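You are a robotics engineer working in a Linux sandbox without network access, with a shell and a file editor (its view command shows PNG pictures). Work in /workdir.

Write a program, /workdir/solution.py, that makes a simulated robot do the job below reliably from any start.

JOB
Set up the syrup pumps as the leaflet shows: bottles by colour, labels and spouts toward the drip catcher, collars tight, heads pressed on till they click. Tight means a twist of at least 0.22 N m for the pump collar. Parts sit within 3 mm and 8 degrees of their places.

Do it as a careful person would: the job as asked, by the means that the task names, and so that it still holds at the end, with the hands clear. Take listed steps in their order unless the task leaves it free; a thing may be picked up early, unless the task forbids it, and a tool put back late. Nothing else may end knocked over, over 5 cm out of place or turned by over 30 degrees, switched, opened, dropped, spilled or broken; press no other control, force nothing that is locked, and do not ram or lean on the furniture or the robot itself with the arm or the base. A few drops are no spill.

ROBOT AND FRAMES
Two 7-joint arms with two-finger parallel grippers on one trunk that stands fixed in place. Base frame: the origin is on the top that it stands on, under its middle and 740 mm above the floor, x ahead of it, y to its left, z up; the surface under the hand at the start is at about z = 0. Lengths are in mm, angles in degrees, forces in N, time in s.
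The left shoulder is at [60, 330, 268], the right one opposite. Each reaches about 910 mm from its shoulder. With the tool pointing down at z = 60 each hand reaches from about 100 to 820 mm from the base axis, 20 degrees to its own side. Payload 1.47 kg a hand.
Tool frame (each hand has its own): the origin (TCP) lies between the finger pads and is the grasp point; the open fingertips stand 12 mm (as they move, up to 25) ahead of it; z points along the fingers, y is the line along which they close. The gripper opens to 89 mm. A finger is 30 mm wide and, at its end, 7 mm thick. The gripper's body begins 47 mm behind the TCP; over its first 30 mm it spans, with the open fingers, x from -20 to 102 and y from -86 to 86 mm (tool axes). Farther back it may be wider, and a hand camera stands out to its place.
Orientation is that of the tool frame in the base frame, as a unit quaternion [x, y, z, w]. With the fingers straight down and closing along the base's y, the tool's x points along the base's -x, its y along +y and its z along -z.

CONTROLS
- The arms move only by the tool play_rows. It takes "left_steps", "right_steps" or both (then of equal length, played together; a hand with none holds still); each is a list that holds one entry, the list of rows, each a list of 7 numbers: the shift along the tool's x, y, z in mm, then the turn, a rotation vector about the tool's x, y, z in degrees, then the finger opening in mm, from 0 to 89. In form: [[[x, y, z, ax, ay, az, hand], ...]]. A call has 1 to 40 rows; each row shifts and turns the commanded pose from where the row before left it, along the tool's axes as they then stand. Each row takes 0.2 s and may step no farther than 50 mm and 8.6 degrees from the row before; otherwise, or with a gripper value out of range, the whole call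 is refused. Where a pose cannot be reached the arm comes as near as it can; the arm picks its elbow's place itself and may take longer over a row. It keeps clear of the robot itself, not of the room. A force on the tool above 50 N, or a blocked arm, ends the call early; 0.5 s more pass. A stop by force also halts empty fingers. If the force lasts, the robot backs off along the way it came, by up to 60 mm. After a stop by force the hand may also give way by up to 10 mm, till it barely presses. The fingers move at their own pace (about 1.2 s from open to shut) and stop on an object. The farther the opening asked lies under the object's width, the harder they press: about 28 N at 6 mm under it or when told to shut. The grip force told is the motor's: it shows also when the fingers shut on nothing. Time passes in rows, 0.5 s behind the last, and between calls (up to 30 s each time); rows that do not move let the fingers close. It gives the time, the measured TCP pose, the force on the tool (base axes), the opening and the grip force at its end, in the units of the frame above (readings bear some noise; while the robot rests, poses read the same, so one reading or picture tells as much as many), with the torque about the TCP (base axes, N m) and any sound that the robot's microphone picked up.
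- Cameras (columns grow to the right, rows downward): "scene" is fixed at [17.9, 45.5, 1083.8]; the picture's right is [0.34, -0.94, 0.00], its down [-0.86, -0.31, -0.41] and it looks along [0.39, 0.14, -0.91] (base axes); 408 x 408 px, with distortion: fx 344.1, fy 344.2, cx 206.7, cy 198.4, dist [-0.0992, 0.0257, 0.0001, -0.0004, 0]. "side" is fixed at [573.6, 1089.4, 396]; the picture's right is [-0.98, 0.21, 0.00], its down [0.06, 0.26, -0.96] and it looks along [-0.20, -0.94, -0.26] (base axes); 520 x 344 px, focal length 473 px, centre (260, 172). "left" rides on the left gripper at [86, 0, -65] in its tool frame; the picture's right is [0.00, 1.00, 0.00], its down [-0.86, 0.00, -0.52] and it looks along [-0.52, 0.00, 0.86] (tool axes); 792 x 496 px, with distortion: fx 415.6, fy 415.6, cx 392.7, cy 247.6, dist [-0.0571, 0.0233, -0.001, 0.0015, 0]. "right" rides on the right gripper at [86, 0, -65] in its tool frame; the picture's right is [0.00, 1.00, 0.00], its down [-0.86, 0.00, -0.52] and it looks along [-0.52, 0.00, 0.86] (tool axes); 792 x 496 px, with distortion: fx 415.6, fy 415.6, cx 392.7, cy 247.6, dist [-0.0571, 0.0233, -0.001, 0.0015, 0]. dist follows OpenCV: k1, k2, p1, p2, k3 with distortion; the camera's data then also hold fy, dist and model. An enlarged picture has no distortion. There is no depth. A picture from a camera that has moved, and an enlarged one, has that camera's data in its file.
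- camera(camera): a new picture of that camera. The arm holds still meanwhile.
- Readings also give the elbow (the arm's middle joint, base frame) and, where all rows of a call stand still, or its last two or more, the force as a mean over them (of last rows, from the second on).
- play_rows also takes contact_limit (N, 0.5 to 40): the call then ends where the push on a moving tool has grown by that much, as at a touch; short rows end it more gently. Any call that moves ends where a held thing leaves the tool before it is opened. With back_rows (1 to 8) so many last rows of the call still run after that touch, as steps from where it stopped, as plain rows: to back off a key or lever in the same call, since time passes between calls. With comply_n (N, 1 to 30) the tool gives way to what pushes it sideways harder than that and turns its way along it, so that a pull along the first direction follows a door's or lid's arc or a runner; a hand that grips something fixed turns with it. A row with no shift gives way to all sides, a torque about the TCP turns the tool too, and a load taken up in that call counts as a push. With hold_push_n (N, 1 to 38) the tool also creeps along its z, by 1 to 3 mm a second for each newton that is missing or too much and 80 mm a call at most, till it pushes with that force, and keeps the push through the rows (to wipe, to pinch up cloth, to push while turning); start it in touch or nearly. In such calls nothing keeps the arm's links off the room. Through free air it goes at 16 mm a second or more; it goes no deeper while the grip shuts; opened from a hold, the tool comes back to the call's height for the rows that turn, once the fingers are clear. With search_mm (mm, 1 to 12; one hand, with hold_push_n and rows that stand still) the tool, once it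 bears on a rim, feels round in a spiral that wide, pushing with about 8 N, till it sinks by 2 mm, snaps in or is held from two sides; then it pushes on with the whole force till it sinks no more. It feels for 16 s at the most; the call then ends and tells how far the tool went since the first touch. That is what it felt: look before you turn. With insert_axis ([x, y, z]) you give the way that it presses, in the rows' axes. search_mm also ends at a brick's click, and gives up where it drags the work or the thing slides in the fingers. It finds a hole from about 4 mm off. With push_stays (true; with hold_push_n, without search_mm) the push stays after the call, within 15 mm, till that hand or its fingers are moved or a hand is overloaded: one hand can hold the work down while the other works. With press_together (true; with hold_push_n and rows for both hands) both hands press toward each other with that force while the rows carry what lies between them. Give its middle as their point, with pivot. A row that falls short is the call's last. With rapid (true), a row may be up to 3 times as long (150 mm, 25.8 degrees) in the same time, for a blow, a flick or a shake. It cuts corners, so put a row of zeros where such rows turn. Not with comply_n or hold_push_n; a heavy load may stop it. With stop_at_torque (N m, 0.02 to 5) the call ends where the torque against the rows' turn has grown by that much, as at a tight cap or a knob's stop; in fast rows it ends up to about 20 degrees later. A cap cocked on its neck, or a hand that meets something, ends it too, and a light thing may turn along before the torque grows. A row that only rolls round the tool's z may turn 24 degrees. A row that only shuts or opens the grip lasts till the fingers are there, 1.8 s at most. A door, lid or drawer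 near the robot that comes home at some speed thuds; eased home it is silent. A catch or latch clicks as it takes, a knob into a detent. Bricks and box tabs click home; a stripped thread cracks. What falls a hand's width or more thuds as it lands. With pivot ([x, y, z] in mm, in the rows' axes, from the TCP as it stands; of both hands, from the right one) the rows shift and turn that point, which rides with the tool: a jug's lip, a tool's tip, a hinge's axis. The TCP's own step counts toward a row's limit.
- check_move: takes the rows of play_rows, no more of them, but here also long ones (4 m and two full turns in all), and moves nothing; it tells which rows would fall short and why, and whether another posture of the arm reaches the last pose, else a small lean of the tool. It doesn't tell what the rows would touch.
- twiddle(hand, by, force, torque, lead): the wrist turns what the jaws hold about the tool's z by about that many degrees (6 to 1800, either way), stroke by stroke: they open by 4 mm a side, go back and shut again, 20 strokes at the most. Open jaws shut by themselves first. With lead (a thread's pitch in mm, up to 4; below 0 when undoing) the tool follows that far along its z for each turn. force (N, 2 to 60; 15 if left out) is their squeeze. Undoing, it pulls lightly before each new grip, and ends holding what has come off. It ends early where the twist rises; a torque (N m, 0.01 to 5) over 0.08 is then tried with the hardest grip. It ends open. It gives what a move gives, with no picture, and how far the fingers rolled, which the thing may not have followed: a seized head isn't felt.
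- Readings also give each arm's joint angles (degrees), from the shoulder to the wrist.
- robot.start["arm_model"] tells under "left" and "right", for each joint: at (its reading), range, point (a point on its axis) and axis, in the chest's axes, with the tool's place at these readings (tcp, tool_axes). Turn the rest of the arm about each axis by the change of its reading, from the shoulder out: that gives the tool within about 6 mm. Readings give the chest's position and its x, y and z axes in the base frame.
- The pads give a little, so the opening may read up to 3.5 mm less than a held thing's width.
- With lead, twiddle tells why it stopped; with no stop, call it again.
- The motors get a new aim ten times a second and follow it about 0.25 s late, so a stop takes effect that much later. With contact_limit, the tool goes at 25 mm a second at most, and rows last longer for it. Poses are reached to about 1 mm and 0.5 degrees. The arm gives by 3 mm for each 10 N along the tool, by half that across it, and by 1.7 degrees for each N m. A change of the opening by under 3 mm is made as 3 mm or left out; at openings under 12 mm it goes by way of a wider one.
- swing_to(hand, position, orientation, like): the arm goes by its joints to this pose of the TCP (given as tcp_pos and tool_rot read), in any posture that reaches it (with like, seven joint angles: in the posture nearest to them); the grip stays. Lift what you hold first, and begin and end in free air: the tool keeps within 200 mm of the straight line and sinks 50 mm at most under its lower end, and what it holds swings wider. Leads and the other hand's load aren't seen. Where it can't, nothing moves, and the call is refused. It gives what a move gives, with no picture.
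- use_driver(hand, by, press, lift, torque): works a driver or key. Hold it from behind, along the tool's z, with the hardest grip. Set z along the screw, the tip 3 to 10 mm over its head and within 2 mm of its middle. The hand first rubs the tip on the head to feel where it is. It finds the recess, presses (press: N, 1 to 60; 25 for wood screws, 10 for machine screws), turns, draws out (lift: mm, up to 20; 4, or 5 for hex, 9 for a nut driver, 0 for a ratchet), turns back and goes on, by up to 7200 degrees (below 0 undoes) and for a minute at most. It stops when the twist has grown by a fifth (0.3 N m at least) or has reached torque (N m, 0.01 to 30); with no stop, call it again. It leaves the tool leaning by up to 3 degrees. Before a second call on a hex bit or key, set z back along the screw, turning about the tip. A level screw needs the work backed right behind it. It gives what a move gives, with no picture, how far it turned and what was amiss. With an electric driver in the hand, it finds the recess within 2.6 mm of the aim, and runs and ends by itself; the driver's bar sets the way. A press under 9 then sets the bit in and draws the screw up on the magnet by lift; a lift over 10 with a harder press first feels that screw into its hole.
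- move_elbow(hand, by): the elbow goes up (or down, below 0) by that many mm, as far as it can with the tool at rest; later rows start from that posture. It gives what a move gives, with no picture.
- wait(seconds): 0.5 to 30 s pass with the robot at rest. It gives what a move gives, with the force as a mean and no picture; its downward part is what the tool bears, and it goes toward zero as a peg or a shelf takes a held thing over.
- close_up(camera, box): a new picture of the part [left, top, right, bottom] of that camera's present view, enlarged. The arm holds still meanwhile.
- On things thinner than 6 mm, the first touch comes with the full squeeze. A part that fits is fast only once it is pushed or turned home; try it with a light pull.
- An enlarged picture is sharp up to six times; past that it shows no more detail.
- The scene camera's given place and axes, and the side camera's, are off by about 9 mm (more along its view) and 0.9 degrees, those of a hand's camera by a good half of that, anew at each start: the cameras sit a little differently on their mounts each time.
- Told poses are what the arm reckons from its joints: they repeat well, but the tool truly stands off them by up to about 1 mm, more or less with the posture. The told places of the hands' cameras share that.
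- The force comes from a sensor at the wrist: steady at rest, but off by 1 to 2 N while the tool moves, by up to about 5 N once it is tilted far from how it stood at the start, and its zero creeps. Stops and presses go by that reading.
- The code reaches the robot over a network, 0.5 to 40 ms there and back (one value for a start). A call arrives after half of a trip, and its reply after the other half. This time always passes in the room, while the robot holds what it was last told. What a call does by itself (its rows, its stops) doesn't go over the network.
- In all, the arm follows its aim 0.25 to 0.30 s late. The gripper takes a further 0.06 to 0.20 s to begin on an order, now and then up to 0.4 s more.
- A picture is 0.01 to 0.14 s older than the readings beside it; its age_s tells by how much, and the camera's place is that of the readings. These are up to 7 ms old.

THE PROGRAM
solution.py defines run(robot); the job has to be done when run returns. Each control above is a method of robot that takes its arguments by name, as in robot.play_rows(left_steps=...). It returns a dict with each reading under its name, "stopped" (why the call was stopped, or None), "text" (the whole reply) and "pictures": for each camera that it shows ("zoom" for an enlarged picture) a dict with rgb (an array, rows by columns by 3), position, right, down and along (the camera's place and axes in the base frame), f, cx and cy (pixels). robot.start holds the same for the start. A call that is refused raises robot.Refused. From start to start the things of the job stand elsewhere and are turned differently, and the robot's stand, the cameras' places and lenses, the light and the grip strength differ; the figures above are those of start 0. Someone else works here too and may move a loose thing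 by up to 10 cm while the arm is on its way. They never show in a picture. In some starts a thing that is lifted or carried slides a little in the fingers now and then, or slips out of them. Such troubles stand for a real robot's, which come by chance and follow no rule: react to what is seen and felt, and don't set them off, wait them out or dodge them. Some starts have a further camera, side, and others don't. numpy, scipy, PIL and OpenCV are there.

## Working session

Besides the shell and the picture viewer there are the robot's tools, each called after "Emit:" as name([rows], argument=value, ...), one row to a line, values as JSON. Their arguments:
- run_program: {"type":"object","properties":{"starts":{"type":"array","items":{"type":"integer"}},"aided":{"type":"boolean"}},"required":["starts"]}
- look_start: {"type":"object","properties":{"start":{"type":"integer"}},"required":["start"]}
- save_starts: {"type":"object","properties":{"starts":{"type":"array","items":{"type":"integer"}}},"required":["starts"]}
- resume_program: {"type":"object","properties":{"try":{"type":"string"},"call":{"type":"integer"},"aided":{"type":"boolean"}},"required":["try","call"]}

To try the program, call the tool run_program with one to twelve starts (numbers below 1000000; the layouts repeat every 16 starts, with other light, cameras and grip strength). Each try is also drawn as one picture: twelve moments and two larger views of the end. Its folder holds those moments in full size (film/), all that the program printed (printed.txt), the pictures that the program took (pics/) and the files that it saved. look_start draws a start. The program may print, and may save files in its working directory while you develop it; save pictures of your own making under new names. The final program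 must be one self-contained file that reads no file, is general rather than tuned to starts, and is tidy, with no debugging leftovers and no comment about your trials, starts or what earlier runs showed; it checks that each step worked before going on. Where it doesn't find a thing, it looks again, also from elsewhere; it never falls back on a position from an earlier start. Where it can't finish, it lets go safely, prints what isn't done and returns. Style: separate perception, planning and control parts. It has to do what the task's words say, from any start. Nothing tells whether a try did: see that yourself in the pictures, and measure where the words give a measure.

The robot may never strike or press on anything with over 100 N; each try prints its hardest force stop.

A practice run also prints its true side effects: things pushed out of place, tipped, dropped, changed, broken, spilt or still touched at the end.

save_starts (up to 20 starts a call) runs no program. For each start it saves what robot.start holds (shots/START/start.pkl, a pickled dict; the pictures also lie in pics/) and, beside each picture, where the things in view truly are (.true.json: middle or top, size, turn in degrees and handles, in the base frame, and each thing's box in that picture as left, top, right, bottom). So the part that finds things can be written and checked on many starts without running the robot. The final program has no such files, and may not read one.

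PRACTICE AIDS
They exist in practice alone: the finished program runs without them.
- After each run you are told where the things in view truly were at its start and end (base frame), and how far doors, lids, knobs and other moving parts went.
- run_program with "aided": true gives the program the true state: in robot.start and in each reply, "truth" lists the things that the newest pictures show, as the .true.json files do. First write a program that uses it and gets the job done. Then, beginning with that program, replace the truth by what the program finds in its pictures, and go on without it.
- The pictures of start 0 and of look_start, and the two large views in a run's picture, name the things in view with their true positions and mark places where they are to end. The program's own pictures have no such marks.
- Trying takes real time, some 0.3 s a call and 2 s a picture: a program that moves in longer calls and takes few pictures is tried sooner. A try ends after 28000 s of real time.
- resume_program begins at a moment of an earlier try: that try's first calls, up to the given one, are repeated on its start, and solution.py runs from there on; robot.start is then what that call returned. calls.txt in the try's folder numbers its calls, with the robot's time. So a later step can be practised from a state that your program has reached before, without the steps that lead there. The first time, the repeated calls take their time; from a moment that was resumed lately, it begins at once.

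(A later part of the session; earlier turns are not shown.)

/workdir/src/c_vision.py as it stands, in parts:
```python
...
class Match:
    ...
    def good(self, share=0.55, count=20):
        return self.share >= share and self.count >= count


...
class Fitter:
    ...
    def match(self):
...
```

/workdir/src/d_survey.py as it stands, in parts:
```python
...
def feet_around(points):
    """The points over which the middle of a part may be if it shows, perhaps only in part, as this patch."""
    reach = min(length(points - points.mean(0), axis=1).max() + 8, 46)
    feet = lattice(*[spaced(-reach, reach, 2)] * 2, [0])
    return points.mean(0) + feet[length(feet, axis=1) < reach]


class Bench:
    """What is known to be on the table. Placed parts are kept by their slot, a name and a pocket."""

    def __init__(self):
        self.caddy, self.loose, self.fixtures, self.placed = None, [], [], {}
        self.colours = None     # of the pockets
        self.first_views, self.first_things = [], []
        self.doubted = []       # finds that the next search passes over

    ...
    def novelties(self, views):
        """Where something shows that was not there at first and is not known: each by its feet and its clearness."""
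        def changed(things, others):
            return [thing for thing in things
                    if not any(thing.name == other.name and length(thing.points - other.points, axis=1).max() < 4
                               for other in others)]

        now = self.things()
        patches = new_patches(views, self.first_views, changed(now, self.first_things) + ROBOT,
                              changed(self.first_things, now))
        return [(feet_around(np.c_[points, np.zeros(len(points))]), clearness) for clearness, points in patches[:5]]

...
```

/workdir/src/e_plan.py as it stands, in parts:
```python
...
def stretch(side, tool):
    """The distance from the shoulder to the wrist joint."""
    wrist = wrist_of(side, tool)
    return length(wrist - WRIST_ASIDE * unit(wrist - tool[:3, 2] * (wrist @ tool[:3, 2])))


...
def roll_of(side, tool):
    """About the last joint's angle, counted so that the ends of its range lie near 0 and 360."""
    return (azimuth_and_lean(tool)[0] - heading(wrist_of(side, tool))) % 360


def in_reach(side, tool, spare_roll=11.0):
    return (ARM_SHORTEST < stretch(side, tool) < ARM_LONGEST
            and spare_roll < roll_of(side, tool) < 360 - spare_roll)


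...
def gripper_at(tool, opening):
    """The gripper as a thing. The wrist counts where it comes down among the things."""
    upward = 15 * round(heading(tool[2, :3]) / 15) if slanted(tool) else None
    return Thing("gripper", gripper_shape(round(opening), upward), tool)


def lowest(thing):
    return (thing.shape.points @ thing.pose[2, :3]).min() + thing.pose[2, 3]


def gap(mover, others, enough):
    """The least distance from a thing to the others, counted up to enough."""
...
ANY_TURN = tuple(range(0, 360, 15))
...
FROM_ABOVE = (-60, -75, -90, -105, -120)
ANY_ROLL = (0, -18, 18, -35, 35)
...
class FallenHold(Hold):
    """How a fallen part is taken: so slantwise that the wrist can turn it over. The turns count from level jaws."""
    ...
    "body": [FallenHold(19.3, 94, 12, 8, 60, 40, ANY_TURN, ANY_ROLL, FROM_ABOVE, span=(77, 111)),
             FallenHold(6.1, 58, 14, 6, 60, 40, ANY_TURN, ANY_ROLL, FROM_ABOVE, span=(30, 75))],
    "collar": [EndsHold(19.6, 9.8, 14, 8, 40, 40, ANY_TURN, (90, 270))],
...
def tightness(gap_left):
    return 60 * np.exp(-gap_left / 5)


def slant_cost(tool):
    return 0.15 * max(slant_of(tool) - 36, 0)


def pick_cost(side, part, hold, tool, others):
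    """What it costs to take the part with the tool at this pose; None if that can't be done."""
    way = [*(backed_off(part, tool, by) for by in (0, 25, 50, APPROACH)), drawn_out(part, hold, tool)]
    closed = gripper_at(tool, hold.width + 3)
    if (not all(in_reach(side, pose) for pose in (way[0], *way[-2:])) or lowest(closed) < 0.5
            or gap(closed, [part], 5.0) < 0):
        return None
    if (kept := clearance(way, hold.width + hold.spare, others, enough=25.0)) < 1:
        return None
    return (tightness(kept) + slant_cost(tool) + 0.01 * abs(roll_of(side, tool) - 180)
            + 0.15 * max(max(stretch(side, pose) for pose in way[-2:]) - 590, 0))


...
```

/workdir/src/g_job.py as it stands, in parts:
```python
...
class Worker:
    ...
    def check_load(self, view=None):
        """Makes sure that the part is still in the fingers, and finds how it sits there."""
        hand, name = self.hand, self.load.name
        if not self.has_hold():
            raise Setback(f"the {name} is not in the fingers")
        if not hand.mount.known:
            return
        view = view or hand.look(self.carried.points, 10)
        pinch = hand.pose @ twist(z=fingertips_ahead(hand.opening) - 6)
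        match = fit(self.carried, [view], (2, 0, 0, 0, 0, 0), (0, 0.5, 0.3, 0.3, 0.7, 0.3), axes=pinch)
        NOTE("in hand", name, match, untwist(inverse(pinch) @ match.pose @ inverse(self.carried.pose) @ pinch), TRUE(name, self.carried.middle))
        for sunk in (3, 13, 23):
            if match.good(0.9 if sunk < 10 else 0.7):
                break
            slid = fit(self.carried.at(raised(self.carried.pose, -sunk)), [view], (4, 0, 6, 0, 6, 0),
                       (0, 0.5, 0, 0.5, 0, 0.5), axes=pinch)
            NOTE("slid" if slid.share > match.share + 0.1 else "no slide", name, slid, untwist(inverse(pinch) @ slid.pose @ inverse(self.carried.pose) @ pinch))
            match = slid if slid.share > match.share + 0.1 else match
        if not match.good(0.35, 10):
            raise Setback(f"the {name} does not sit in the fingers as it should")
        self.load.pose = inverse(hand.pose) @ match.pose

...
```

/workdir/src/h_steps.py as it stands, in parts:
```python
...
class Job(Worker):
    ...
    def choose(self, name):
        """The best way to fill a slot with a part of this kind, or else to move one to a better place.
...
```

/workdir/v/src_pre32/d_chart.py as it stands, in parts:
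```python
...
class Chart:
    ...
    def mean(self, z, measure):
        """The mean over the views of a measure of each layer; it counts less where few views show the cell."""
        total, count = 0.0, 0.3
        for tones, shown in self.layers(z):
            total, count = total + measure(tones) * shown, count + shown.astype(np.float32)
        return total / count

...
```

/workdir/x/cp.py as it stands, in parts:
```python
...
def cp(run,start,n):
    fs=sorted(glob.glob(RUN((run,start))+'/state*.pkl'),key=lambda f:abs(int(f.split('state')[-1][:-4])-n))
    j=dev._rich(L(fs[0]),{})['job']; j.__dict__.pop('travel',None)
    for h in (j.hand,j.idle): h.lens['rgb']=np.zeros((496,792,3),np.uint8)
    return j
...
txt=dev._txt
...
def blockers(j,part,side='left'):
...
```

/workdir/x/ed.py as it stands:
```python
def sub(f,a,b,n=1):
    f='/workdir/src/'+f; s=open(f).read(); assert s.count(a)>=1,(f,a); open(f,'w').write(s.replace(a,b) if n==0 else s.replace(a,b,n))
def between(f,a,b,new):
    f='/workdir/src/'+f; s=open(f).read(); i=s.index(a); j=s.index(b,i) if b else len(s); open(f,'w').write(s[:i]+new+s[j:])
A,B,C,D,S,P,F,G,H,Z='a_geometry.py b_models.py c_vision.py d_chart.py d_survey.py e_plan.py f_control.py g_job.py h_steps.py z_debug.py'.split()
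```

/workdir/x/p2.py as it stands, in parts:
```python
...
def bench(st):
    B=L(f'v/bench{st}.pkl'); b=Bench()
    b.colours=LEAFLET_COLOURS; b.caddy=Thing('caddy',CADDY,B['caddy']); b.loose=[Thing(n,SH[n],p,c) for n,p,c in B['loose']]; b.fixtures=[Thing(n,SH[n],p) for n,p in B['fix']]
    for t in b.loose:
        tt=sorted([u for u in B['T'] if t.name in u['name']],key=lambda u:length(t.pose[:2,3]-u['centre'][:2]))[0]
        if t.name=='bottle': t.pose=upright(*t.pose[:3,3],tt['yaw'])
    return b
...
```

```bash
cd /workdir; cat src/f_control.py; cat x/t32.py; cat x/cp.py; cat x/q13.py; grep -n "def new_patches" -A45 src/d_chart.py
```

```text
# =============================================================================
# Control: one hand with its camera
# =============================================================================

class Setback(Exception):
    """A step did not come off."""


class Hand:
    """Moves one arm. Rows add to the commanded pose, so that pose is kept here as the aim."""

    def __init__(self, robot, side):
        self.robot, self.side, self.mount = robot, side, Mount()
        self._read(robot.start)
        self.aim, self.asked = self.pose, float(np.clip(self.opening, 0, 89))
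        self.trail = collections.deque(maxlen=200)      # the poses it last went through
        picture = robot.start["pictures"][side]
        self.camera, self.lens = inverse(self.pose) @ camera_pose(picture), picture

    def _reading(self, name):
        return np.array(self.reply[f"{self.side}_{name}"], float)

    def _read(self, reply):
        self.reply, self.pose = reply, np.eye(4)
        self.pose[:3, :3] = Rotation.from_quat(self._reading("tool_rot")).as_matrix()
        self.pose[:3, 3] = self._reading("tcp_pos")

    def _order(self, control, **arguments):
        try:
            self._read(control(**arguments))
        except self.robot.Refused as refusal:
            raise Setback(f"the {self.side} arm refused an order") from refusal

    @property
    def opening(self):
        return float(self._reading("opening"))

    @property
    def force(self):
        return self._reading("ft_force")

    def _rows(self, poses, start):
        return [[*map(float, untwist(inverse(first) @ second)), self.asked]
                for first, second in itertools.pairwise([start, *poses])]

    def _play(self, rows, **options):
        self._order(self.robot.play_rows, **{f"{self.side}_steps": [rows]}, **options)
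        LOG(self, rows, options)
        return self.reply["stopped"]

    @property
    def fell_short(self):
        return any("out of reach" in key for key in self.reply)

    @property
    def heard(self):
        return str(self.reply.get("heard") or "")

    @property
    def grips(self):
        return self._reading("gripper_force") > 4 and self.opening > 3

    @property
    def contorted(self):
        """Whether the arm has drifted far from the plain posture in which the plans take it to be."""
        joints = self._reading("joint angles")
        return abs(joints[2]) > 50 or abs(180 + joints[6] * SENSES[self.side] - roll_of(self.side, self.pose)) > 60

    def can_follow(self, *legs):
        """Asks the robot whether the arm gets through these lists of poses, one after the other."""
        for stride in itertools.count(1):
            poses = [pose for leg in legs for pose in leg[(len(leg) - 1) % stride::stride]]
            if len(poses) <= 40:
                break
        try:
            reply = self.robot.check_move(**{f"{self.side}_steps": [self._rows(poses, self.aim)]})
        except self.robot.Refused as refusal:
            NOTE("check refused", refusal)
            return False
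        CHECKED(self, reply, poses)
        return "every row is in reach" in reply["text"]

    def follow(self, poses, **options):
        """Goes through the poses, one to a row, and rests. Returns why it was stopped, or None."""
        poses = list(poses) + ([] if options else [poses[-1]])
        for first in range(0, len(poses), 40):
            part = poses[first:first + 40]
            stopped = self._play(self._rows(part, self.aim), **options)
            self.trail += part[:np.argmin([length(untwist(inverse(self.pose) @ pose)) for pose in part]) + 1]
            if stopped or self.fell_short or "hold_push_n" in options:
                self.aim = self.pose
                return stopped or ("out of reach" if self.fell_short else None)
            self.aim = part[-1]
        if not options and length(self.force) < 8:
            self.aim = self.aim @ twist(*0.3 * untwist(inverse(self.aim) @ self.pose))
        return None

    def go(self, poses):
        """Goes through the poses in free air."""
        if stopped := self.follow(poses):
            raise Setback(f"the {self.side} arm was stopped ({stopped.split(';')[0]})")

    def move(self, goal, pace=ROW_SHIFT):
        self.go(line(self.aim, goal, pace))

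    def rise(self, z, pace=15.0):
        """Goes straight up toward the height, as far as the arm gets."""
        if (by := highest(self.side, self.aim, z) - self.aim[2, 3]) > 1:
            self.follow(line(self.aim, raised(self.aim, by), pace))

    def retrace(self, z):
        """Goes back along the way it came till it is at this height."""
        way = [self.aim]
        while self.trail and way[-1][2, 3] < z:
            way += line(way[-1], self.trail.pop(), 20.0)
        if len(way) > 1:
            self.go(way[1:])

    def feel(self, goal, limit, pace=4.0):
        """Goes straight toward the goal till the push has grown by the limit; tells whether it did."""
        stopped = self.follow(line(self.aim, goal, pace), contact_limit=limit)
        if stopped and "force" not in stopped:
            raise Setback(f"the {self.side} arm was stopped ({stopped.split(';')[0]})")
        return bool(stopped)

    def press(self, force, rows, shift=(0.0, 0.0), **options):
        """Pushes straight down with the force, and meanwhile shifts by so much in the level."""
        poses = [twist(*np.multiply(shift, min(1.0, (row + 1) / max(rows - 2, 1)))) @ self.aim for row in range(rows)]
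        self.follow(poses, hold_push_n=force, insert_axis=(-UP @ self.aim[:3, :3]).tolist(), **options)

    def screw(self, by, torque, lead):
        """Turns what lies between the fingers, stroke by stroke. Returns how far, and why it stopped."""
        self._order(self.robot.twiddle, hand=self.side, by=by, force=15, torque=torque, lead=lead)
        LOG(self, [], {})
        self.aim, self.asked = self.pose, self.opening
        return abs(self.reply.get("fingers rolled", 0.0)), self.reply["stopped"] or ""

    def swing(self, goal):
        """Goes by the joints to the goal, into a plain posture with the elbow up."""
        first = -heading(wrist_of(self.side, goal)) * SENSES[self.side]
        last = (roll_of(self.side, goal) - 180) * SENSES[self.side]
        self._order(self.robot.swing_to, hand=self.side, position=goal[:3, 3].tolist(),
                    orientation=Rotation.from_matrix(goal[:3, :3]).as_quat().tolist(),
                    like=[first, 0.0, 0.0, 100.0, 0.0, 90.0, last])
        LOG(self, [], {"swing": 1})
        self.trail.clear()
        self.aim = self.pose

    def set_fingers(self, opening):
        self.asked = float(np.clip(opening, 0, 89))
        self._play([[0.0] * 6 + [self.asked]])

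    def view_from(self, tool):
        """What the camera would take in with the tool at this pose; the picture itself is not new."""
        view = View(self.lens, self.mount, [Thing("fingers", Shape(finger_solids(self.opening)), tool)])
        view.told = tool @ self.camera
        return view

    def fingers_in(self, views):
        """The mean of whole views, posed in the tool's frame: the fingers stand out in it, and all else fades."""
        mean = sum(view.rgb.astype(np.float32) for view in views) / len(views)
        view = View({**self.lens, "rgb": mean.round().astype(np.uint8)}, self.mount)
        view.told = self.camera
        return view

    def look(self, points=None, margin=12.0):
        """A new picture, enlarged around the points if they are given."""
        size = np.array(self.lens["rgb"].shape[1::-1])
        if points is None:
            picture = self.robot.camera(camera=self.side)["pictures"][self.side]
        else:
            view = self.view_from(self.pose)
            pixels = view.project(points)
            spare = margin * view.focal[0] / length(view.eye - points, axis=1).min()
            low, high = np.clip(pixels.min(0) - spare, 0, size - 40), np.clip(pixels.max(0) + spare, 40, size)
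            low, high = np.minimum(low, high - 40), np.maximum(high, low + 40)
            picture = self.robot.close_up(camera=self.side, box=[*map(int, low), *map(int, high)])["pictures"]["zoom"]
        KEEP(self, picture)
        self.pose = camera_pose(picture) @ inverse(self.camera)
        return View(picture, self.mount, self.view_from(self.pose).in_the_way)

LAYOUT_AT = [(282,254),(425,92),(220,241),(444,183),(366,233),(395,207),(383,278),(379,199),(359,340),(287,169),(377,131),(360,251),(412,175),(472,135),(416,182),(457,172)]
def layout_of(job):
    return int(np.argmin(length(np.array(LAYOUT_AT) - job.bench.caddy.pose[:2, 3], axis=1)))
def arm_drops(job, drops):
    "drops: {number of placed parts: row}"
    travel = job.travel
    def dropping(goal):
        n = len(job.bench.placed)
        if job.load is None or n not in drops or job.hand.side != 'left' or not job.plan.part.standing:
            return travel(goal)
        hand = job.hand
        poses = next((p for p in itertools.islice(routes(hand.side, hand.aim, goal, hand.asked, job.obstacles(), job.load), 5) if hand.can_follow(p)), None)
        if poses is None: return travel(goal)
        k = int(drops.pop(n) * min(len(poses), 20))
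        poses = (poses + [poses[-1]] * 3)[:k + 3]
        rows = hand._rows(poses, hand.aim)
        for row in rows[k:]: row[6] = job.plan.hold.width + 14
        hand._play(rows); hand.aim = poses[-1]; hand.asked = rows[-1][6]
        NOTE('DROPPED', job.load.name, k, poses[k][:3, 3])
        raise Setback('injected drop')
    job.travel = dropping
def truth_note(job):
    NOTE('truth', [(t['name'], t['centre'], t['yaw'], t['tilt']) for t in _ROBOT[0].last.get('truth', [])])
def script(job, extra):
    if extra is None:
        job.make_room(); job.first_survey()
    k = layout_of(job); rng = np.random.default_rng(100 * SALT + k)
    drops = {first + int(rng.integers(3)): rng.random() for first, p in zip((1, 4, 7, 10, 13), ODDS) if rng.random() < p}
    if rng.random() < 0.25: drops[0] = rng.random()
    if k in QUIET or extra is not None: drops = {}
    NOTE('layout', k, sorted(drops.items()))
    plain = CHECKPOINT
    def checkpoint(job, *extra):
        t = job.__dict__.pop('travel', None); plain(job, *extra); job.travel = t
    globals()['CHECKPOINT'] = checkpoint
    arm_drops(job, drops)
    job.work(True)
    job.travel(home(job.hand.side))
SALT, ODDS, QUIET = 2, (0.3, 0.7, 0.7, 0.7, 0.95), ()
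MOST_EFFORTS = 5
"offline job from a checkpoint: job=cp(run,start,n)"
import sys; sys.path.insert(0,'/workdir'); sys.path.insert(0,'/workdir/x')
import dev
from dev import *
src=open('/workdir/src/z_debug.py').read().replace("open('log.txt', 'w', buffering=1)","sys.stdout")
exec(src,dev.__dict__)
class R: n=0; last={}
dev._ROBOT[0]=R()
def cp(run,start,n):
    fs=sorted(glob.glob(RUN((run,start))+'/state*.pkl'),key=lambda f:abs(int(f.split('state')[-1][:-4])-n))
    j=dev._rich(L(fs[0]),{})['job']; j.__dict__.pop('travel',None)
    for h in (j.hand,j.idle): h.lens['rgb']=np.zeros((496,792,3),np.uint8)
    return j
Hand.can_follow=lambda s,*a:True
def use(j,side):
    if side!=j.hand.side: j.hand,j.idle=j.idle,j.hand; j.hand.aim=home(side)
Job.use=use
txt=dev._txt
def views_of(run,start,lo,hi,mount=None):
    out=[]
    for n in nums((run,start)):
        if lo<n<=hi: v=V(f'{RUN((run,start))}/v{n:03d}.pkl',mount); v.n=n; out.append(v)
    return out
def blockers(j,part,side='left'):
    O=[o for o in j.obstacles(side=side) if o is not part]; C=collections.Counter()
    for hold in (hold_for(part),*(() if part.standing else SHIFTING_HOLDS.get(part.name,()))):
        for held,_ in hold.grasps(part):
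            tool=part.pose@held; way=[*(backed_off(part,tool,by) for by in (0,25,50,APPROACH)),drawn_out(part,hold,tool)]
            if not all(in_reach(side,p) for p in (way[0],*way[-2:])): C[hold.height,'reach']+=1; continue
            cl=gripper_at(tool,hold.width+3)
            if lowest(cl)<.5: C[hold.height,'low']+=1; continue
            if gap(cl,[part],5.)<0: C[hold.height,'self']+=1; continue
            b=tuple(o.name for o in O if clearance(way,hold.width+hold.spare,[o],enough=5.)<1)
            C[hold.height,b or 'OK']+=1
    return dict(C)
from cp import *
def truth(run,st,lo,hi,key):
    T={}
    for k in nums((run,st)):
        if lo<=k<=hi:
            for t in L(f'{RUN((run,st))}/v{k:03d}.pkl')['truth'] or []:
                if key in t['name']: T.setdefault((t['name'],tuple(np.round(t['centre'])),t['tilt']),(k,t['yaw']))
    for k,v in T.items(): print(st,key,k[0],np.array(k[1]),'tilt',k[2],'first v,yaw',v)
if __name__=='__main__':
    truth(32,55,116,200,'bottle'); truth(32,59,250,330,'body'); truth(32,53,350,400,'collar'); truth(32,54,95,182,'catcher'); truth(32,58,128,200,'bottle')
    j=cp(32,63,338); 
    for p in j.bench.loose:
        if p.name=='body':
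            print(txt(p),txt(j.bench.fixtures))
            for side in ('left','right'): print('   ',side,blockers(j,p,side))
84:def new_patches(views, earlier, come, gone):
85-    """Where the views show something that earlier ones from the same places lack, these things aside.
86-
87-    The clearest patch is first; each is given by its clearness and its points on the table.
88-    """
89-    pairs = [(view, old) for view in views for old in earlier if length(untwist(inverse(view.told) @ old.told)) < 6]
90-    if not pairs:
91-        return []
92-    now, before = (Chart(side, 2.0, left_out) for side, left_out in zip(zip(*pairs), (come, gone)))
93-    growth = np.max([new_edges(now, before, z) for z in (10.0, 28.0, 46.0)], axis=0)
94-    labels, count = ndimage.label(growth > np.maximum(0.1, 0.45 * ndimage.maximum_filter(growth, 31)))
95-    patches = [(growth[labels == label].max(), now.places(np.argwhere(labels == label)[:, ::-1]))
96-               for label in range(1, count + 1)]
97-    return sorted(patches, key=lambda patch: -patch[0])
98-
99-
100-class Ground:
101-    """The heights of the table and of the low things on it, around a point."""
102-    STEP, REACH, HIGHEST = 3.0, 210.0, 62.0
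103-
104-    def __init__(self, things, centre):
105-        self.low, self.heights = centre[:2] - self.REACH, np.zeros((int(2 * self.REACH / self.STEP),) * 2)
106-        for thing in things:
107-            if thing.name != "wall" and thing.distance(centre[None])[0] < self.REACH:
108-                points = mapped(thing.pose, thing.shape.skin)
109-                points = points[points[:, 2] < self.HIGHEST]
110-                np.maximum.at(self.heights, self.cells(points), points[:, 2])
111-        self.heights = ndimage.minimum_filter(self.heights, 2)
112-
113-    def cells(self, points):
114-        cells = np.clip((points[..., :2] - self.low) / self.STEP, 0, len(self.heights) - 1).astype(int)
115-        return cells[..., 0], cells[..., 1]
116-
117-    def lifts(self, thing, shifts):
118-        """For each shift of a thing that rests on the table, how much higher it rests there."""
119-        points = thing.points[::max(1, len(thing.shape.points) // 80)]
120-        return np.maximum((self.heights[self.cells(points + shifts[:, None])] - points[:, 2]).max(1), 0)
121-
122-
123-class EdgeMap:
124-    """A view's edges, but for those of known things; coarse enough to try a thing at very many places near a point."""
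125-
126-    def __init__(self, view, point, known):
127-        self.view, self.shrink = view, min(1.0, 1.3 * length(view.eye - point) / view.focal[0])
128-        small, free = (cv2.resize(image, None, fx=self.shrink, fy=self.shrink, interpolation=cv2.INTER_AREA)
129-                       for image in (view.tones, view.uncovered(known, 3)))
```

```bash
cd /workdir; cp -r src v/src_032
cat src/z_debug.py | head -99; grep -n "^def fit" -A62 src/c_vision.py; grep -n "slid\|in hand" runs/032_start50/log.txt | cut -c1-260 | head -30
```

```text
import pickle, time, traceback, copy
np.set_printoptions(precision=2, suppress=True, linewidth=200)
_log = open('log.txt', 'w', buffering=1)
def SAY(*a): print(*a, file=_log)
class Counting:
    "numbers the calls as calls.txt does"
    def __init__(s, robot, n=0): s._r, s.n, s.truth = robot, n, {}
    def __getattr__(s, name):
        a = getattr(s._r, name)
        if name in ('start', 'Refused'): return a
        def call(**kw):
            s.n += 1
            r = a(**kw); s.last = r
            return r
        return call
def LOG(hand, rows, options):
    r = hand.reply
    extra = {k: v for k, v in r.items() if not k.startswith(('left_', 'right_', 'chest', 'text', 'pictures', 'truth', 'time_s', 'left joints', 'right joints', 'stopped in', 'stops so')) and v is not None}
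    if 'stopped' in extra: extra['stopped'] = extra['stopped'].split('; the commanded')[0].replace('the force on the tool ', '').replace('stopped in ', '').replace(' (left hand)', '').replace('changed by as much as was asked', 'touch')
    SAY(f" #{hand.robot.n} {r['time_s']:.0f}s {hand.side[0]} {len(rows)}r {options or ''} at {hand.pose[:3,3]} F{hand.force} T{hand._reading('ft_torque')} op {hand.opening}/{r[hand.side+'_gripper_force']} J{[round(a) for a in r[hand.side+'_joint angles']]} {extra or ''}")
def CHECKED(hand, reply, poses):
    if 'every row is in reach' not in reply['text']:
        import re; m = re.search(r'row (\d+)', reply['text'])
        NOTE('cannot', len(poses), poses[min(int(m[1]), len(poses)) - 1][:3, 3].round() if m else '', reply['text'][:400].replace('\n', ' '))
def KEEP(hand, picture):
    tool = camera_pose(picture) @ inverse(hand.camera)
    p = {k: v for k, v in picture.items() if k != 'rgb'}
    p.update(truth=hand.robot.last.get('truth'), reading=hand.pose, load=_JOB[0].load and (_JOB[0].load.name, _JOB[0].load.pose.copy()))
    p.update(png=cv2.imencode('.png', picture['rgb'])[1], hand=hand.side, tool=tool, mount=hand.mount.error.copy(), opening=hand.opening)
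    pickle.dump(p, open(f'v{hand.robot.n:03d}.pkl', 'wb'))
def _txt(a):
    if isinstance(a, Match): return f'[{a.pose[:3,3]} yaw {yaw_of(a.pose):.2f} tilt {tilt_of(a.pose):.1f} share {a.share:.2f} n {a.count}]'
    if isinstance(a, Thing): return f'<{a.name}{a.colour} {a.pose[:3,3].round(0)} {yaw_of(a.pose):.0f}' + ('>' if a.standing else f' tilt {tilt_of(a.pose):.0f} ax {heading(a.pose[:3,2]):.0f}>')
    if isinstance(a, float): return f'{a:.2f}'
    if isinstance(a, (list, tuple)): return '(' + ' '.join(map(_txt, a)) + ')'
    return str(a)
_ROBOT, _JOB = [None], [None]
def NOTE(*a): SAY(f'  v{_ROBOT[0].n}', *map(_txt, a))
def TRUE(name, near=None):
    T = [(t['centre'], t['yaw'], t['tilt'], t['foot_top_z']) for t in _ROBOT[0].last.get('truth', []) if name in t['name']]
    return T if near is None else sorted(T, key=lambda t: length(np.array(t[0][:2]) - near[:2]))[:1]
SHAPES = dict(caddy=CADDY, catcher=CATCHER, bottle=BOTTLE, body=BODY, collar=COLLAR, spring=SPRING, head=HEAD, rack=RACK, wall=WALL, leaflet=LEAFLET, jar=JAR)
KEEP_VIEWS = False
_HOLDS = [*HOLDS.values(), *FALLEN_HOLDS.values(), *sum(SHIFTING_HOLDS.values(), [])]
def _plain(o, memo):
    if isinstance(o, Shape):
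        for k, v in SHAPES.items():
            if o is v: return ('@shape', k)
        o.__dict__.pop('skin', None)
    if isinstance(o, Counting): return ('@robot',)
    if isinstance(o, Hold): return ('@hold', _HOLDS.index(o))
    if isinstance(o, View): return ('@view', {**_plain(o.__dict__, memo), 'tones': 0, 'jpg': cv2.imencode('.jpg', o.rgb, [1, 97])[1] if KEEP_VIEWS else None})
    if isinstance(o, collections.deque): return ('@deque',)
    if isinstance(o, (list, tuple)): return type(o)(_plain(x, memo) for x in o)
    if isinstance(o, dict): return {k: _plain(v, memo) for k, v in o.items() if k not in ('pictures', 'truth', 'text', 'rgb')}
    if globals().get(type(o).__name__) is type(o) and hasattr(o, '__dict__'):
        if id(o) in memo: return ('@ref', id(o))
        memo.add(id(o)); return ('@obj', type(o).__name__, _plain(o.__dict__, memo), id(o))
    return o
def _rich(o, memo):
    tag = o[0] if isinstance(o, tuple) and len(o) and isinstance(o[0], str) else ''
    if tag == '@shape': return SHAPES[o[1]]
    if tag == '@robot': return _ROBOT[0]
    if tag == '@hold': return _HOLDS[o[1]]
    if tag == '@view':
        x = object.__new__(View); x.__dict__.update(_rich(o[1], memo)); del x.__dict__['tones']
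        x.rgb = np.zeros((496, 792, 3), np.uint8) if x.jpg is None else cv2.imdecode(x.jpg, 1); return x
    if tag == '@deque': return collections.deque(maxlen=200)
    if tag == '@ref': return memo[o[1]]
    if tag == '@obj':
        x = memo[o[3]] = object.__new__(globals()[o[1]]); x.__dict__.update(_rich(o[2], memo)); return x
    if isinstance(o, (list, tuple)): return type(o)(_rich(x, memo) for x in o)
    if isinstance(o, dict): return {k: _rich(v, memo) for k, v in o.items()}
    return o
def CHECKPOINT(job, *extra):
    n = _ROBOT[0].n
    pickle.dump(_plain(dict(n=n, job=job, extra=extra), set()), open(f'state{n:03d}.pkl', 'wb'))
    SAY('  == checkpoint', n)
def begin(robot):
    _ROBOT[0] = robot = Counting(robot); robot.last = robot.start
    if STATE is None: return Job(robot), None
    st = _rich(pickle.loads(STATE), {}); robot.n = st['n']; job = st['job']
    for h in (job.hand, job.idle): h.lens['rgb'] = np.zeros((496, 792, 3), np.uint8)
    for k, v in Job(robot).__dict__.items() if 'left' in robot.start.get('pictures', {}) and 'right' in robot.start.get('pictures', {}) else (): job.__dict__.setdefault(k, v)
    return job, st['extra']
def script(job, extra):
    if extra is None: job.make_room()
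    job.work(extra is not None)
    job.travel(home(job.hand.side))
def run(robot):
    job, extra = begin(robot); _JOB[0] = job
    try:
        script(job, extra)
        NOTE('END', job.steps_left()[:2], len(job.steps_left()))
    except Exception:
        SAY(traceback.format_exc()); raise
def HELD(plan): return f't{azimuth_and_lean(plan.held)[0]:.0f} l{slant_of(plan.held):.0f} {plan.held[:3,3].round()}' + ('' if plan.part.standing else f' pick s{slant_of(plan.grasp):.0f} r{roll_of(plan.side, plan.grasp):.0f} rel s{slant_of(plan.release):.0f} r{roll_of(plan.side, plan.release):.0f} {plan.place[:3,3].round()}')
243:def fit(thing, views, spread, slack=(0,) * 6, others=(), axes=None):
244-    """Finds the thing within the spread (three shifts, three turns) of its pose; it may also give by the slack."""
245-    spread, matches = np.array(spread, float), []
246-    for shares in ((), (1.0, 0.3) if spread[:3].max() < 8 else (1.0, 0.35, 0.12)):
247-        fitter = Fitter(thing, views, others, axes)
248-        for share in shares:
249-            fitter.search(spread * share)
250-        for reach in (1.0, 0.6, 0.4):
251-            fitter.settle(np.maximum(spread, slack), reach)
252-        matches.append(fitter.match())
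253-    return max(matches, key=lambda match: match.share)
254-
255-
256-def loose_match(thing, views, others):
257-    """The thing's match at its pose, where each view may be off by as much as the arm errs."""
258-    matches = []
259-    for view in views:
260-        fitter = Fitter(thing, [view], others, twist(*thing.middle))
261-        for reach in (1.4, 0.8, 0.5):
262-            fitter.settle(np.array([1, 1, 1, 0.2, 0.2, 0.2]), reach)
263-        matches.append(fitter.match())
264-    count = sum(match.count for match in matches)
265-    return Match(thing.pose, sum(match.share * match.count for match in matches) / max(count, 1), count)
266-
267-
268-def calibrate(mount, views, caddy, spread, others=(), close_view=None):
269-    """Finds the mount's error from several views of the caddy; returns the caddy's match.
270-
271-    A view of the open fingers, posed in the tool's frame, pins down the camera's place.
272-    """
273-    seen_at = [fit(caddy, [view], (spread, spread, spread, 0, 0, spread / 6), (0, 0, 0, 1.5, 1.5, 0), others)
274-               for view in views]
275-    pairs = [(view, found.pose) for view, found in zip(views, seen_at) if found.good(0.45, 60)]
276-    if len(pairs) < 3:
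277-        return Match(caddy.pose, 0.0, 0)
278-    guess = np.r_[mount.error, caddy.pose[:2, 3], 0.0, yaw_of(caddy.pose)]
279-    expected = np.array([6, 6, 8, 1, 1, 1, 1e4, 1e4, 1 if close_view else 0.01, 1e4])
280-    for reach, close_reach in ((1.5, 0), (2.5, 10), (2.0, 4), (1.5, 2)):
281-        outlines = [Outline(view, caddy.at(pose), others) for view, pose in pairs]
282-        edges = [outline.nearest_edges(reach) for outline in outlines]
283-        if close_view and close_reach:
284-            fingers = Outline(close_view, Thing("fingers", OPEN_FINGERS, np.eye(4)))
285-            finger_edges = fingers.nearest_edges(close_reach)
286-
287-        def misses(values):
288-            mount.error = values[:6]
289-            pose = upright(*values[6:])
290-            found = [(outline.offsets(pose) - offsets) * clear for outline, (offsets, clear) in zip(outlines, edges)]
291-            if close_view and close_reach:
292-                found += [(fingers.offsets(np.eye(4)) - finger_edges[0]) * finger_edges[1]] * 12
293-            return np.concatenate([*found, values / expected])
294-
295-        guess = least_squares(misses, guess, loss="soft_l1", f_scale=0.3).x
296-        mount.error = guess[:6]
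297-        pairs = [(view, upright(*guess[6:])) for view, _ in pairs]
298-    return loose_match(caddy.at(upright(*guess[6:])), [view for view, _ in pairs], others)
70:  v93 in hand catcher [[ 255.49 -184.53   41.23] yaw 45.02 tilt 0.2 share 0.99 n 145] [ 0.11  0.06 -0.77  0.03 -0.19  0.07] (((255.00 -184.00 49.00) -135.00 0 (41.00 58.00)))
72:  v96 in hand catcher [[549.   399.02  29.92] yaw 90.18 tilt 0.3 share 1.00 n 144] [ 0.13  0.01 -0.18  0.01  0.09  0.  ] (((548.00 399.00 37.00) -90.00 0 (28.00 47.00)))
86:  v109 in hand catcher [[551.16 416.43  36.38] yaw 90.03 tilt 0.2 share 0.99 n 220] [-1.04  0.06 -0.36  0.08 -0.21  0.26] (((550.00 416.00 45.00) -90.00 0 (36.00 53.00)))
88:  v112 in hand catcher [[189.26 263.87  39.56] yaw 56.38 tilt 0.1 share 0.95 n 220] [ 0.18  0.01 -0.12  0.    0.06  0.06] (((188.00 263.00 48.00) -124.00 0 (39.00 57.00)))
109:  v129 in hand bottle [[288.81 499.01  40.28] yaw -95.83 tilt 0.4 share 0.90 n 96] [-1.59 -0.01 -0.23 -0.06 -0.51  0.03] (((287.00 499.00 104.00) -96.00 0 (40.00 168.00)))
110:  v129 no slide bottle [[288.72 499.02  40.51] yaw -95.82 tilt 0.6 share 0.92 n 96] [-1.47 -0.   -0.45 -0.06 -0.66  0.02]
112:  v132 in hand bottle [[249.39 223.61  46.06] yaw -123.31 tilt 0.2 share 0.88 n 98] [-0.   -0.04  0.03 -0.04 -0.14  0.04] (((248.00 224.00 110.00) -123.00 1 (46.00 174.00)))
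113:  v132 no slide bottle [[249.41 223.6   45.93] yaw -123.30 tilt 0.2 share 0.91 n 99] [-0.1  -0.03  0.17 -0.03 -0.05  0.02]
147:  v151 in hand bottle [[381.16 425.77  40.56] yaw -163.99 tilt 0.5 share 0.86 n 96] [-1.39  0.01 -0.13  0.06 -0.49  0.02] (((380.00 425.00 104.00) -164.00 0 (40.00 168.00)))
148:  v151 no slide bottle [[381.13 425.77  40.74] yaw -164.01 tilt 0.6 share 0.84 n 96] [-1.27  0.   -0.31  0.06 -0.61  0.04]
150:  v154 in hand bottle [[295.75 295.95  45.63] yaw -123.26 tilt 0.3 share 0.86 n 98] [ 0.26 -0.01 -0.11  0.02  0.12  0.01] (((294.00 295.00 109.00) -123.00 1 (45.00 174.00)))
151:  v154 no slide bottle [[295.74 295.98  45.72] yaw -123.28 tilt 0.3 share 0.85 n 98] [ 0.32 -0.02 -0.19  0.03  0.1   0.02]
185:  v173 in hand bottle [[393.57 134.42  40.76] yaw -130.37 tilt 0.5 share 0.87 n 100] [-0.17 -0.03 -0.03  0.05 -0.47  0.06] (((393.00 135.00 105.00) -130.00 0 (41.00 169.00)))
186:  v173 no slide bottle [[393.62 134.41  40.85] yaw -130.47 tilt 0.6 share 0.87 n 100] [-0.1  -0.04 -0.12  0.08 -0.54  0.15]
188:  v176 in hand bottle [[200.94 151.71  45.4 ] yaw -123.19 tilt 0.1 share 0.88 n 100] [ 0.2   0.01 -0.1   0.02  0.05  0.05] (((201.00 153.00 109.00) -123.00 0 (45.00 174.00)))
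189:  v176 no slide bottle [[200.97 151.69  45.49] yaw -123.24 tilt 0.1 share 0.89 n 100] [ 0.26 -0.   -0.19  0.04  0.01  0.1 ]
211:  v193 in hand body [[578.51 215.03 145.27] yaw 30.51 tilt 0.2 share 0.97 n 146] [-1.8  -0.02 -0.09  0.09 -0.16  0.  ] (((577.00 215.00 226.00) -149.00 0 (145.00 308.00)))
254:  v266 in hand body [[309.37 208.92  43.76] yaw -14.76 tilt 84.7 share 0.66 n 61] [-0.85  0.09  0.01 -0.05 -0.16 -0.09] (((386.00 189.00 51.00) -113.00 85 (25.00 77.00)))
255:  v266 no slide body [[308.61 209.13  43.61] yaw -14.65 tilt 84.8 share 0.74 n 65] [-1.54  0.82  0.4   0.09 -0.13  0.15]
256:  v266 no slide body [[309.82 210.97  25.81] yaw -14.79 tilt 81.6 share 0.36 n 78] [ 1.82  3.84  8.94  0.03  3.17 -0.  ]
257:  v266 no slide body [[306.87 206.08  29.12] yaw -15.47 tilt 86.4 share 0.38 n 100] [ 5.3   7.09 16.77 -0.2  -2.06 -0.28]
260:  v271 in hand body [[149.74 235.86 164.5 ] yaw 41.78 tilt 0.2 share 0.54 n 59] [ 0.01 -0.02  0.03  0.05  0.05  0.09] (((150.00 236.00 245.00) -106.00 0 (164.00 327.00)))
261:  v271 slid body [[149.92 236.43 158.19] yaw 41.78 tilt 0.6 share 0.78 n 63] [-4.58 -0.06  4.66  0.06 -0.39  0.11]
284:  v290 in hand body [[634.51 248.34 145.66] yaw 30.55 tilt 0.2 share 0.94 n 147] [-1.57 -0.   -0.06  0.09 -0.18  0.  ] (((634.00 248.00 227.00) -149.00 0 (146.00 309.00)))
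286:  v293 in hand body [[294.87 294.36 152.35] yaw 26.92 tilt 0.3 share 0.88 n 147] [ 0.06 -0.02  0.01 -0.02  0.02 -0.  ] (((294.00 295.00 234.00) -153.00 0 (152.00 315.00)))
287:  v293 no slide body [[294.87 294.35 152.31] yaw 26.92 tilt 0.3 share 0.88 n 147] [ 0.02 -0.02  0.04 -0.03  0.03 -0.  ]
307:  v308 in hand body [[689.75 281.49 145.47] yaw 30.58 tilt 0.5 share 0.96 n 147] [-1.97 -0.03 -0.13  0.42 -0.3  -0.  ] (((690.00 281.00 227.00) -148.00 1 (145.00 309.00)))
309:  v311 in hand body [[201.69 150.7  152.22] yaw -17.96 tilt 0.1 share 0.89 n 149] [ 0.18  0.06 -0.09 -0.1  -0.14 -0.  ] (((201.00 151.00 234.00) 163.00 0 (152.00 315.00)))
310:  v311 no slide body [[201.67 150.71 152.45] yaw -17.96 tilt 0.2 share 0.90 n 149] [ 0.46  0.07 -0.32 -0.1  -0.27 -0.  ]
331:  v326 in hand collar [[346.76  67.11  40.01] yaw 0.03 tilt 0.2 share 0.83 n 144] [-1.17  0.03 -0.25 -0.02 -0.16 -0.  ] (((346.00 67.00 50.00) 28.00 0 (40.00 60.00)))
```

```bash
cd /workdir/x; cat > e40.py <<'EOF'
from ed import *
sub(P,'''    return (tightness(kept) + slant_cost(tool) + 0.01 * abs(roll_of(side, tool) - 180)
            + 0.15 * max(max(stretch(side, pose) for pose in way[-2:]) - 590, 0))''',
'''    stretches = [stretch(side, pose) for pose in (way[0], *way[-2:])]
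    return (tightness(kept) + slant_cost(tool) + 0.01 * abs(roll_of(side, tool) - 180)
            + 0.15 * max(max(stretches) - 590, 0) + 0.8 * max(190 - min(stretches), 0))''')
sub(P,'''             FallenHold(6.1, 58, 14, 6, 60, 40, ANY_TURN, ANY_ROLL, FROM_ABOVE, span=(30, 75))],''',
'''             FallenHold(6.1, 48, 14, 6, 60, 40, ANY_TURN, ANY_ROLL, FROM_ABOVE, span=(25, 70)),
             FallenHold(6.1, 22, 14, 6, 90, 40, ANY_TURN, ANY_ROLL, FROM_ABOVE, span=(2, 45))],''')
sub(P,'''    closed = gripper_at(tool, hold.width + 3)
    if (not all(in_reach(side, pose) for pose in (way[0], *way[-2:])) or lowest(closed) < 0.5
            or gap(closed, [part], 5.0) < 0):''','''    closed = gripper_at(tool, hold.width + 3)
    if (not all(in_reach(side, pose) for pose in (way[0], *way[-2:])) or lowest(closed) < 0.5
            or gap(closed, [part], 5.0) < 0):''')
sub(S,'''        return [(feet_around(np.c_[points, np.zeros(len(points))]), clearness) for clearness, points in patches[:5]]''',
'''        return [(feet_around(np.c_[piece, np.zeros(len(piece))]), clearness)
                for clearness, points in patches[:5] for piece in pieces(points)]''')
sub(S,'''class Bench:''','''def pieces(points):
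    """A patch, and if it is too long for one part, also its halves."""
    along = (points - points.mean(0)) @ np.linalg.eigh(np.cov(points.T, ddof=0))[1][:, -1]
    return [points] + ([points[along < 0], points[along >= 0]] if np.ptp(along) > 150 else [])


class Bench:''')
sub(G,'''        if not match.good(0.35, 10):''','''        if not match.good(0.65 if name == "catcher" else 0.35, 10):''')
EOF
python3 e40.py; cd ..; grep -n "in hand catcher" runs/03[012]*/log.txt | sed 's/.*share \([0-9.]*\) n \([0-9]*\).*/\1/' | sort | uniq -c | head -20; grep -n "^BODY" -B1 -A8 src/b_models.py; grep -n "FLANGE_Z\b" src/b_models.py | head -3; sed -n '/^def finger_solids/,/^OPEN_FINGERS/p' src/b_models.py | head -50
```

```text
      1 0.27
      1 0.43
      1 0.52
      1 0.77
      1 0.83
      1 0.87
      1 0.92
      1 0.93
      2 0.94
      3 0.95
      7 0.96
     10 0.97
     13 0.98
     19 0.99
      8 1.00
247-FLANGE_Z, RACK_TOP = 111.0, 128.0
248:BODY = Shape([Lathe([(3.05, 0), (3.05, 75.5), (9.65, 76.5), (9.65, FLANGE_Z), (13.5, FLANGE_Z), (13.5, 114.4),
249-                     (7.6, 114.4), (7.6, 127.6), (5.6, 128), (5.6, 161.5), (3.8, 163)])], [Ring(3.8, 163, count=16)])
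250-
251-COLLAR = Shape([Lathe([(18.25, 0), (18.5, 2), (18.5, 19.3), (18.2, 19.6)], sign=1)],
252-               [Ring(8.35, 19.6, 1), Ring(18.2, 19.6), Ring(15.7, 0, 1, 60)])
253-COLLAR_HOLE = Shape(COLLAR.solids, COLLAR.features[:1], outlined=False)
254-END_OVER_END = twist(z=COLLAR.height, about_x=180)
255-
256-SPRING = Shape([Lathe([(10.3, 2), (10.3, 22.9)], step=1.5)])
247:FLANGE_Z, RACK_TOP = 111.0, 128.0
248:BODY = Shape([Lathe([(3.05, 0), (3.05, 75.5), (9.65, 76.5), (9.65, FLANGE_Z), (13.5, FLANGE_Z), (13.5, 114.4),
def finger_solids(opening):
    """The fingers with their links, in the tool's frame."""
    tip, inner = fingertips_ahead(opening), opening / 2
    link_y, link_z = np.interp(opening, [10, 56, 89], [57, 77, 87]), np.interp(opening, [10, 56, 89], [-42, -55, -67])
    pieces = [((-15, 15), (inner, inner + 7), (tip - 40, tip)),
              ((-11, 11), (inner + 7, inner + 13), (tip - 40, tip - 9)),
              ((-18, 18), (inner + 3, inner + 19), (tip - 52, tip - 36)),
              ((-15, 15), (inner + 10, link_y - 14), (link_z - 10, (link_z + tip - 38) / 2 + 6)),
              ((-15, 15), (link_y - 20, link_y), (link_z - 22, link_z + 10))]
    return [Block(xs, sorted(side * np.array(ys)), zs) for xs, ys, zs in pieces for side in (-1, 1)]


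OPEN_FINGERS = Shape(
```

```bash
cd /workdir; grep -n "in hand catcher" runs/03[012]*/log.txt | grep -E "share 0\.[2-8]" | cut -c1-250; cd x; OMP_NUM_THREADS=1 timeout 500 python3 - <<'EOF'
from cp import *
import time
j=cp(32,63,338)
for p in j.bench.loose:
    if p.name=='body':
        print(txt(p),txt(j.bench.fixtures), txt(j.bench.caddy))
        for side in ('left','right'): print('   ',side,blockers(j,p,side))
t=time.time()
try: j.choose('body')
except Setback as e: print(e)
print(time.time()-t)
EOF
```

```text
runs/031_start43/log.txt:66:  v92 in hand catcher [[ 332.31 -197.83   39.73] yaw 85.48 tilt 0.4 share 0.77 n 150] [ 0.17 -0.19 -0.51 -0.01 -0.4  -0.2 ] (((332.00 -199.00 48.00) 85.00 0 (39.00 57.00)))
runs/032_start48/log.txt:114:  v169 in hand catcher [[261.54 226.35  41.16] yaw -28.82 tilt 0.5 share 0.43 n 171] [-3.57 -0.58  0.01 -0.    0.76 -0.16] (((263.00 223.00 45.00) -29.00 0 (37.00 54.00)))
runs/032_start54/log.txt:72:  v102 in hand catcher [[ 347.31 -103.36   40.52] yaw 57.04 tilt 0.3 share 0.27 n 131] [-0.97 -0.09 -0.1   0.01 -0.21  0.05] (((397.00 -27.00 49.00) -123.00 0 (41.00 58.00)))
runs/032_start54/log.txt:77:  v105 in hand catcher [[352.62 249.76  39.35] yaw 130.62 tilt 0.2 share 0.52 n 132] [ 0.03  0.04 -0.02  0.02  0.02 -0.01] (((295.00 319.00 47.00) -49.00 0 (38.00 56.00)))
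runs/032_start56/log.txt:67:  v93 in hand catcher [[ 325.2  -112.42   40.57] yaw 44.71 tilt 0.4 share 0.83 n 103] [-0.47  0.07 -0.22  0.04 -0.5   0.23] (((325.00 -113.00 48.00) -135.00 0 (39.00 57.00)))
runs/032_start59/log.txt:66:  v91 in hand catcher [[ 333.35 -198.9    39.91] yaw 85.56 tilt 0.4 share 0.87 n 166] [-0.38 -0.08 -0.59 -0.01 -0.49 -0.2 ] (((333.00 -199.00 48.00) 85.00 0 (39.00 56.00)))
<body [656. 122.   3.] -149 tilt 85 ax -149> (<leaflet [565.  22.   0.] -137> <wall [565.  22.   0.] -137> <jar [1057.  358.    0.] -0> <rack [701. 350.  -0.] 70>) <caddy [455. 173.  -0.] 125>
    left {(147, 'self'): 22, (147, ('caddy', 'bottle', 'body')): 94, (147, ('caddy', 'bottle', 'leaflet')): 50, (147, ('caddy', 'leaflet')): 12, (147, ('caddy', 'bottle', 'bottle', 'body', 'body')): 27, (147, ('caddy', 'bottle', 'bottle', 'body')): 3, (147, 'reach'): 20, (147, ('caddy', 'leaflet', 'wall')): 8, (147, ('caddy', 'catcher', 'bottle', 'bottle', 'body', 'body')): 2, (147, ('caddy', 'bottle')): 11, (94, ('caddy', 'bottle', 'body')): 13, (94, 'self'): 45, (94, ('caddy', 'leaflet')): 25, (94, ('caddy',)): 4, (94, ('caddy', 'bottle')): 3, (94, ('leaflet',)): 6, (94, 'reach'): 4, (48, ('caddy', 'leaflet')): 20, (48, ('leaflet',)): 28, (22, ('leaflet',)): 9}
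    right {(147, 'reach'): 125, (147, ('caddy', 'bottle', 'body')): 59, (147, ('caddy', 'bottle', 'bottle', 'body', 'body')): 27, (147, ('caddy', 'bottle', 'bottle', 'body')): 3, (147, 'self'): 7, (147, ('caddy', 'catcher', 'bottle', 'bottle', 'body', 'body')): 2, (147, ('caddy', 'bottle')): 11, (147, ('caddy', 'bottle', 'leaflet')): 12, (147, ('caddy', 'leaflet')): 3, (94, 'reach'): 85, (94, ('caddy', 'bottle', 'body')): 6, (94, 'self'): 9, (48, 'reach'): 48, (22, 'reach'): 9}
no body is to be seen within reach
6.332675218582153
```

```bash
cd /workdir; sed -n 105,135p runs/032_start48/log.txt | cut -c1-240
```

```text
  v158 plan <catcher [ 357. -120.    0.] -106> left t180 l0 [ 0. -0. 32.] 1 13.43
 #160 280s l 22r  at [ 357.8 -120.8  106.9] F[-0.5  0.4 -0.4] T[-0.06 -0.05  0.  ] op 65.6/0.2 J[48, 22, 9, 110, -5, 49, -46] 
  v161 sight catcher [[ 358.38 -120.93    0.  ] yaw -105.84 tilt 0.0 share 0.90 n 205] [ 0.24  1.22  0.   -0.    0.    0.03]
 #162 281s l 2r  at [ 358.3 -121.7   87.1] F[-0.3  0.2 -0.4] T[-0.03 -0.02  0.01] op 65.6/0.1 J[48, 24, 9, 110, -5, 46, -46] 
 #163 285s l 14r {'contact_limit': 6} at [ 358.6 -121.1   32.5] F[-0.2  0.2 -0.1] T[-0.03 -0.01  0.  ] op 65.6/0.0 J[50, 30, 7, 112, -6, 39, -45] 
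 #164 286s l 1r  at [ 358.5 -121.2   32.6] F[-0.7  0.6  0.4] T[-0.23  0.1  -0.06] op 50.0/25.1 J[50, 30, 7, 112, -6, 39, -45] 
 #165 288s l 4r  at [ 358.5 -121.5   72.7] F[-0.1 -0.1 -2. ] T[0.01 0.   0.  ] op 50.0/24.5 J[49, 25, 8, 111, -5, 44, -46] 
  v166 in hand catcher [[ 359.62 -121.68   40.68] yaw -105.81 tilt 0.2 share 0.99 n 166] [ 0.59  0.01 -0.37 -0.01  0.06 -0.02] (((359.00 -122.00 49.00) -106.00 0 (40.00 57.00)))
 #168 293s l 22r  at [262.8 223.1  72.8] F[ 0.   0.3 -1.7] T[-0.07  0.03  0.  ] op 50.0/25.4 J[30, -34, -3, 175, -3, 38, 1] 
  v169 in hand catcher [[261.54 226.35  41.16] yaw -28.82 tilt 0.5 share 0.43 n 171] [-3.57 -0.58  0.01 -0.    0.76 -0.16] (((263.00 223.00 45.00) -29.00 0 (37.00 54.00)))
  v169 slid catcher [[264.34 224.15  37.83] yaw -28.93 tilt 0.2 share 0.98 n 174] [ 0.17 -0.01  3.3  -0.02  0.09 -0.04]
  v169 sight station [[282.91 256.65  -0.  ] yaw -28.77 tilt 0.0 share 0.88 n 114] [ 0.59  1.36  0.    0.   -0.    0.02]
  v169 sight caddy [[282.92 256.65  -0.  ] yaw -28.77 tilt 0.0 share 0.88 n 114] [ 0.    0.01  0.    0.   -0.   -0.  ]
 #170 295s l 3r  at [261.7 221.2  61.6] F[ 0.   0.  -1.8] T[0.   0.02 0.01] op 50.0/24.8 J[28, -29, 7, 175, -8, 36, 12] 
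 #171 297s l 6r  at [261.8 221.5  52.2] F[-0.2  0.1 -1.6] T[-0.02 -0.01  0.  ] op 50.0/25.2 J[27, -26, 7, 175, -9, 33, 12] 
 #172 298s l 5r  at [263.4 218.7  51.4] F[-0.3  0.  -1.5] T[-0.02 -0.02  0.  ] op 50.0/25.2 J[27, -25, 8, 174, -9, 33, 13] 
 #173 300s l 4r  at [262.8 219.2  48.7] F[-0.2  0.2 -1.8] T[-0.03 -0.01  0.  ] op 50.0/25.0 J[27, -25, 8, 175, -9, 31, 14] 
 #174 301s l 3r  at [261.8 218.9  48.2] F[-0.3  0.  -1.8] T[-0.01 -0.03  0.  ] op 50.0/25.5 J[27, -25, 8, 176, -9, 31, 14] 
 #175 302s l 1r  at [261.7 218.9  48.6] F[-0.3  0.  -0.1] T[ 0.   -0.02  0.  ] op 54.4/0.1 J[27, -26, 8, 176, -9, 31, 14] 
 #176 304s l 6r  at [257.7 210.9 108. ] F[-0.1  0.3 -0.4] T[-0.04  0.    0.  ] op 54.4/0.0 J[32, -40, 7, 172, -5, 49, 11] 
  v177 sight catcher [[264.87 222.95   9.21] yaw -28.90 tilt 0.0 share 0.97 n 205] [ 0.41 -0.73  1.21 -0.    0.   -0.13]
  v177 placed catcher (((264.00 222.00 17.00) -29.00 0 (8.00 25.00)))
  == checkpoint 177
  v177 step ((put in (bottle 1)))
  v178 plan <bottlegreen [547. 493.  -0.] -101> left t-90 l0 [ 0.  0. 90.] 1 11.49
 #180 312s l 28r  at [546.6 492.7 165.4] F[-0.3  0.5  0. ] T[-0.08 -0.02  0.01] op 69.6/0.0 J[4, 13, -24, 113, 6, 56, -34] 
  v181 sight bottle [[548.38 493.31  -0.  ] yaw -101.39 tilt 0.0 share 0.81 n 182] [-0.67  1.32 -0.   -0.   -0.   -0.22]
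 #182 313s l 2r  at [548.4 493.3 144.4] F[-0.1  0.5 -0.4] T[-0.07  0.01  0.01] op 69.6/0.1 J[4, 15, -24, 114, 7, 53, -35] 
 #183 317s l 14r {'contact_limit': 6} at [548.6 493.1  90.3] F[-0.2  0.4 -0.4] T[-0.07  0.    0.01] op 69.6/0.0 J[5, 20, -24, 117, 12, 45, -38] 
 #184 318s l 1r  at [548.6 493.1  90.3] F[-0.4  0.3  0.3] T[-0.07 -0.02  0.01] op 50.0/23.1 J[5, 20, -24, 117, 12, 45, -38] 
 #185 320s l 4r  at [548.5 493.  130.3] F[-0.2  0.4 -1.3] T[-0.06 -0.01  0.01] op 50.0/23.9 J[6, 16, -25, 115, 9, 50, -36] 
```

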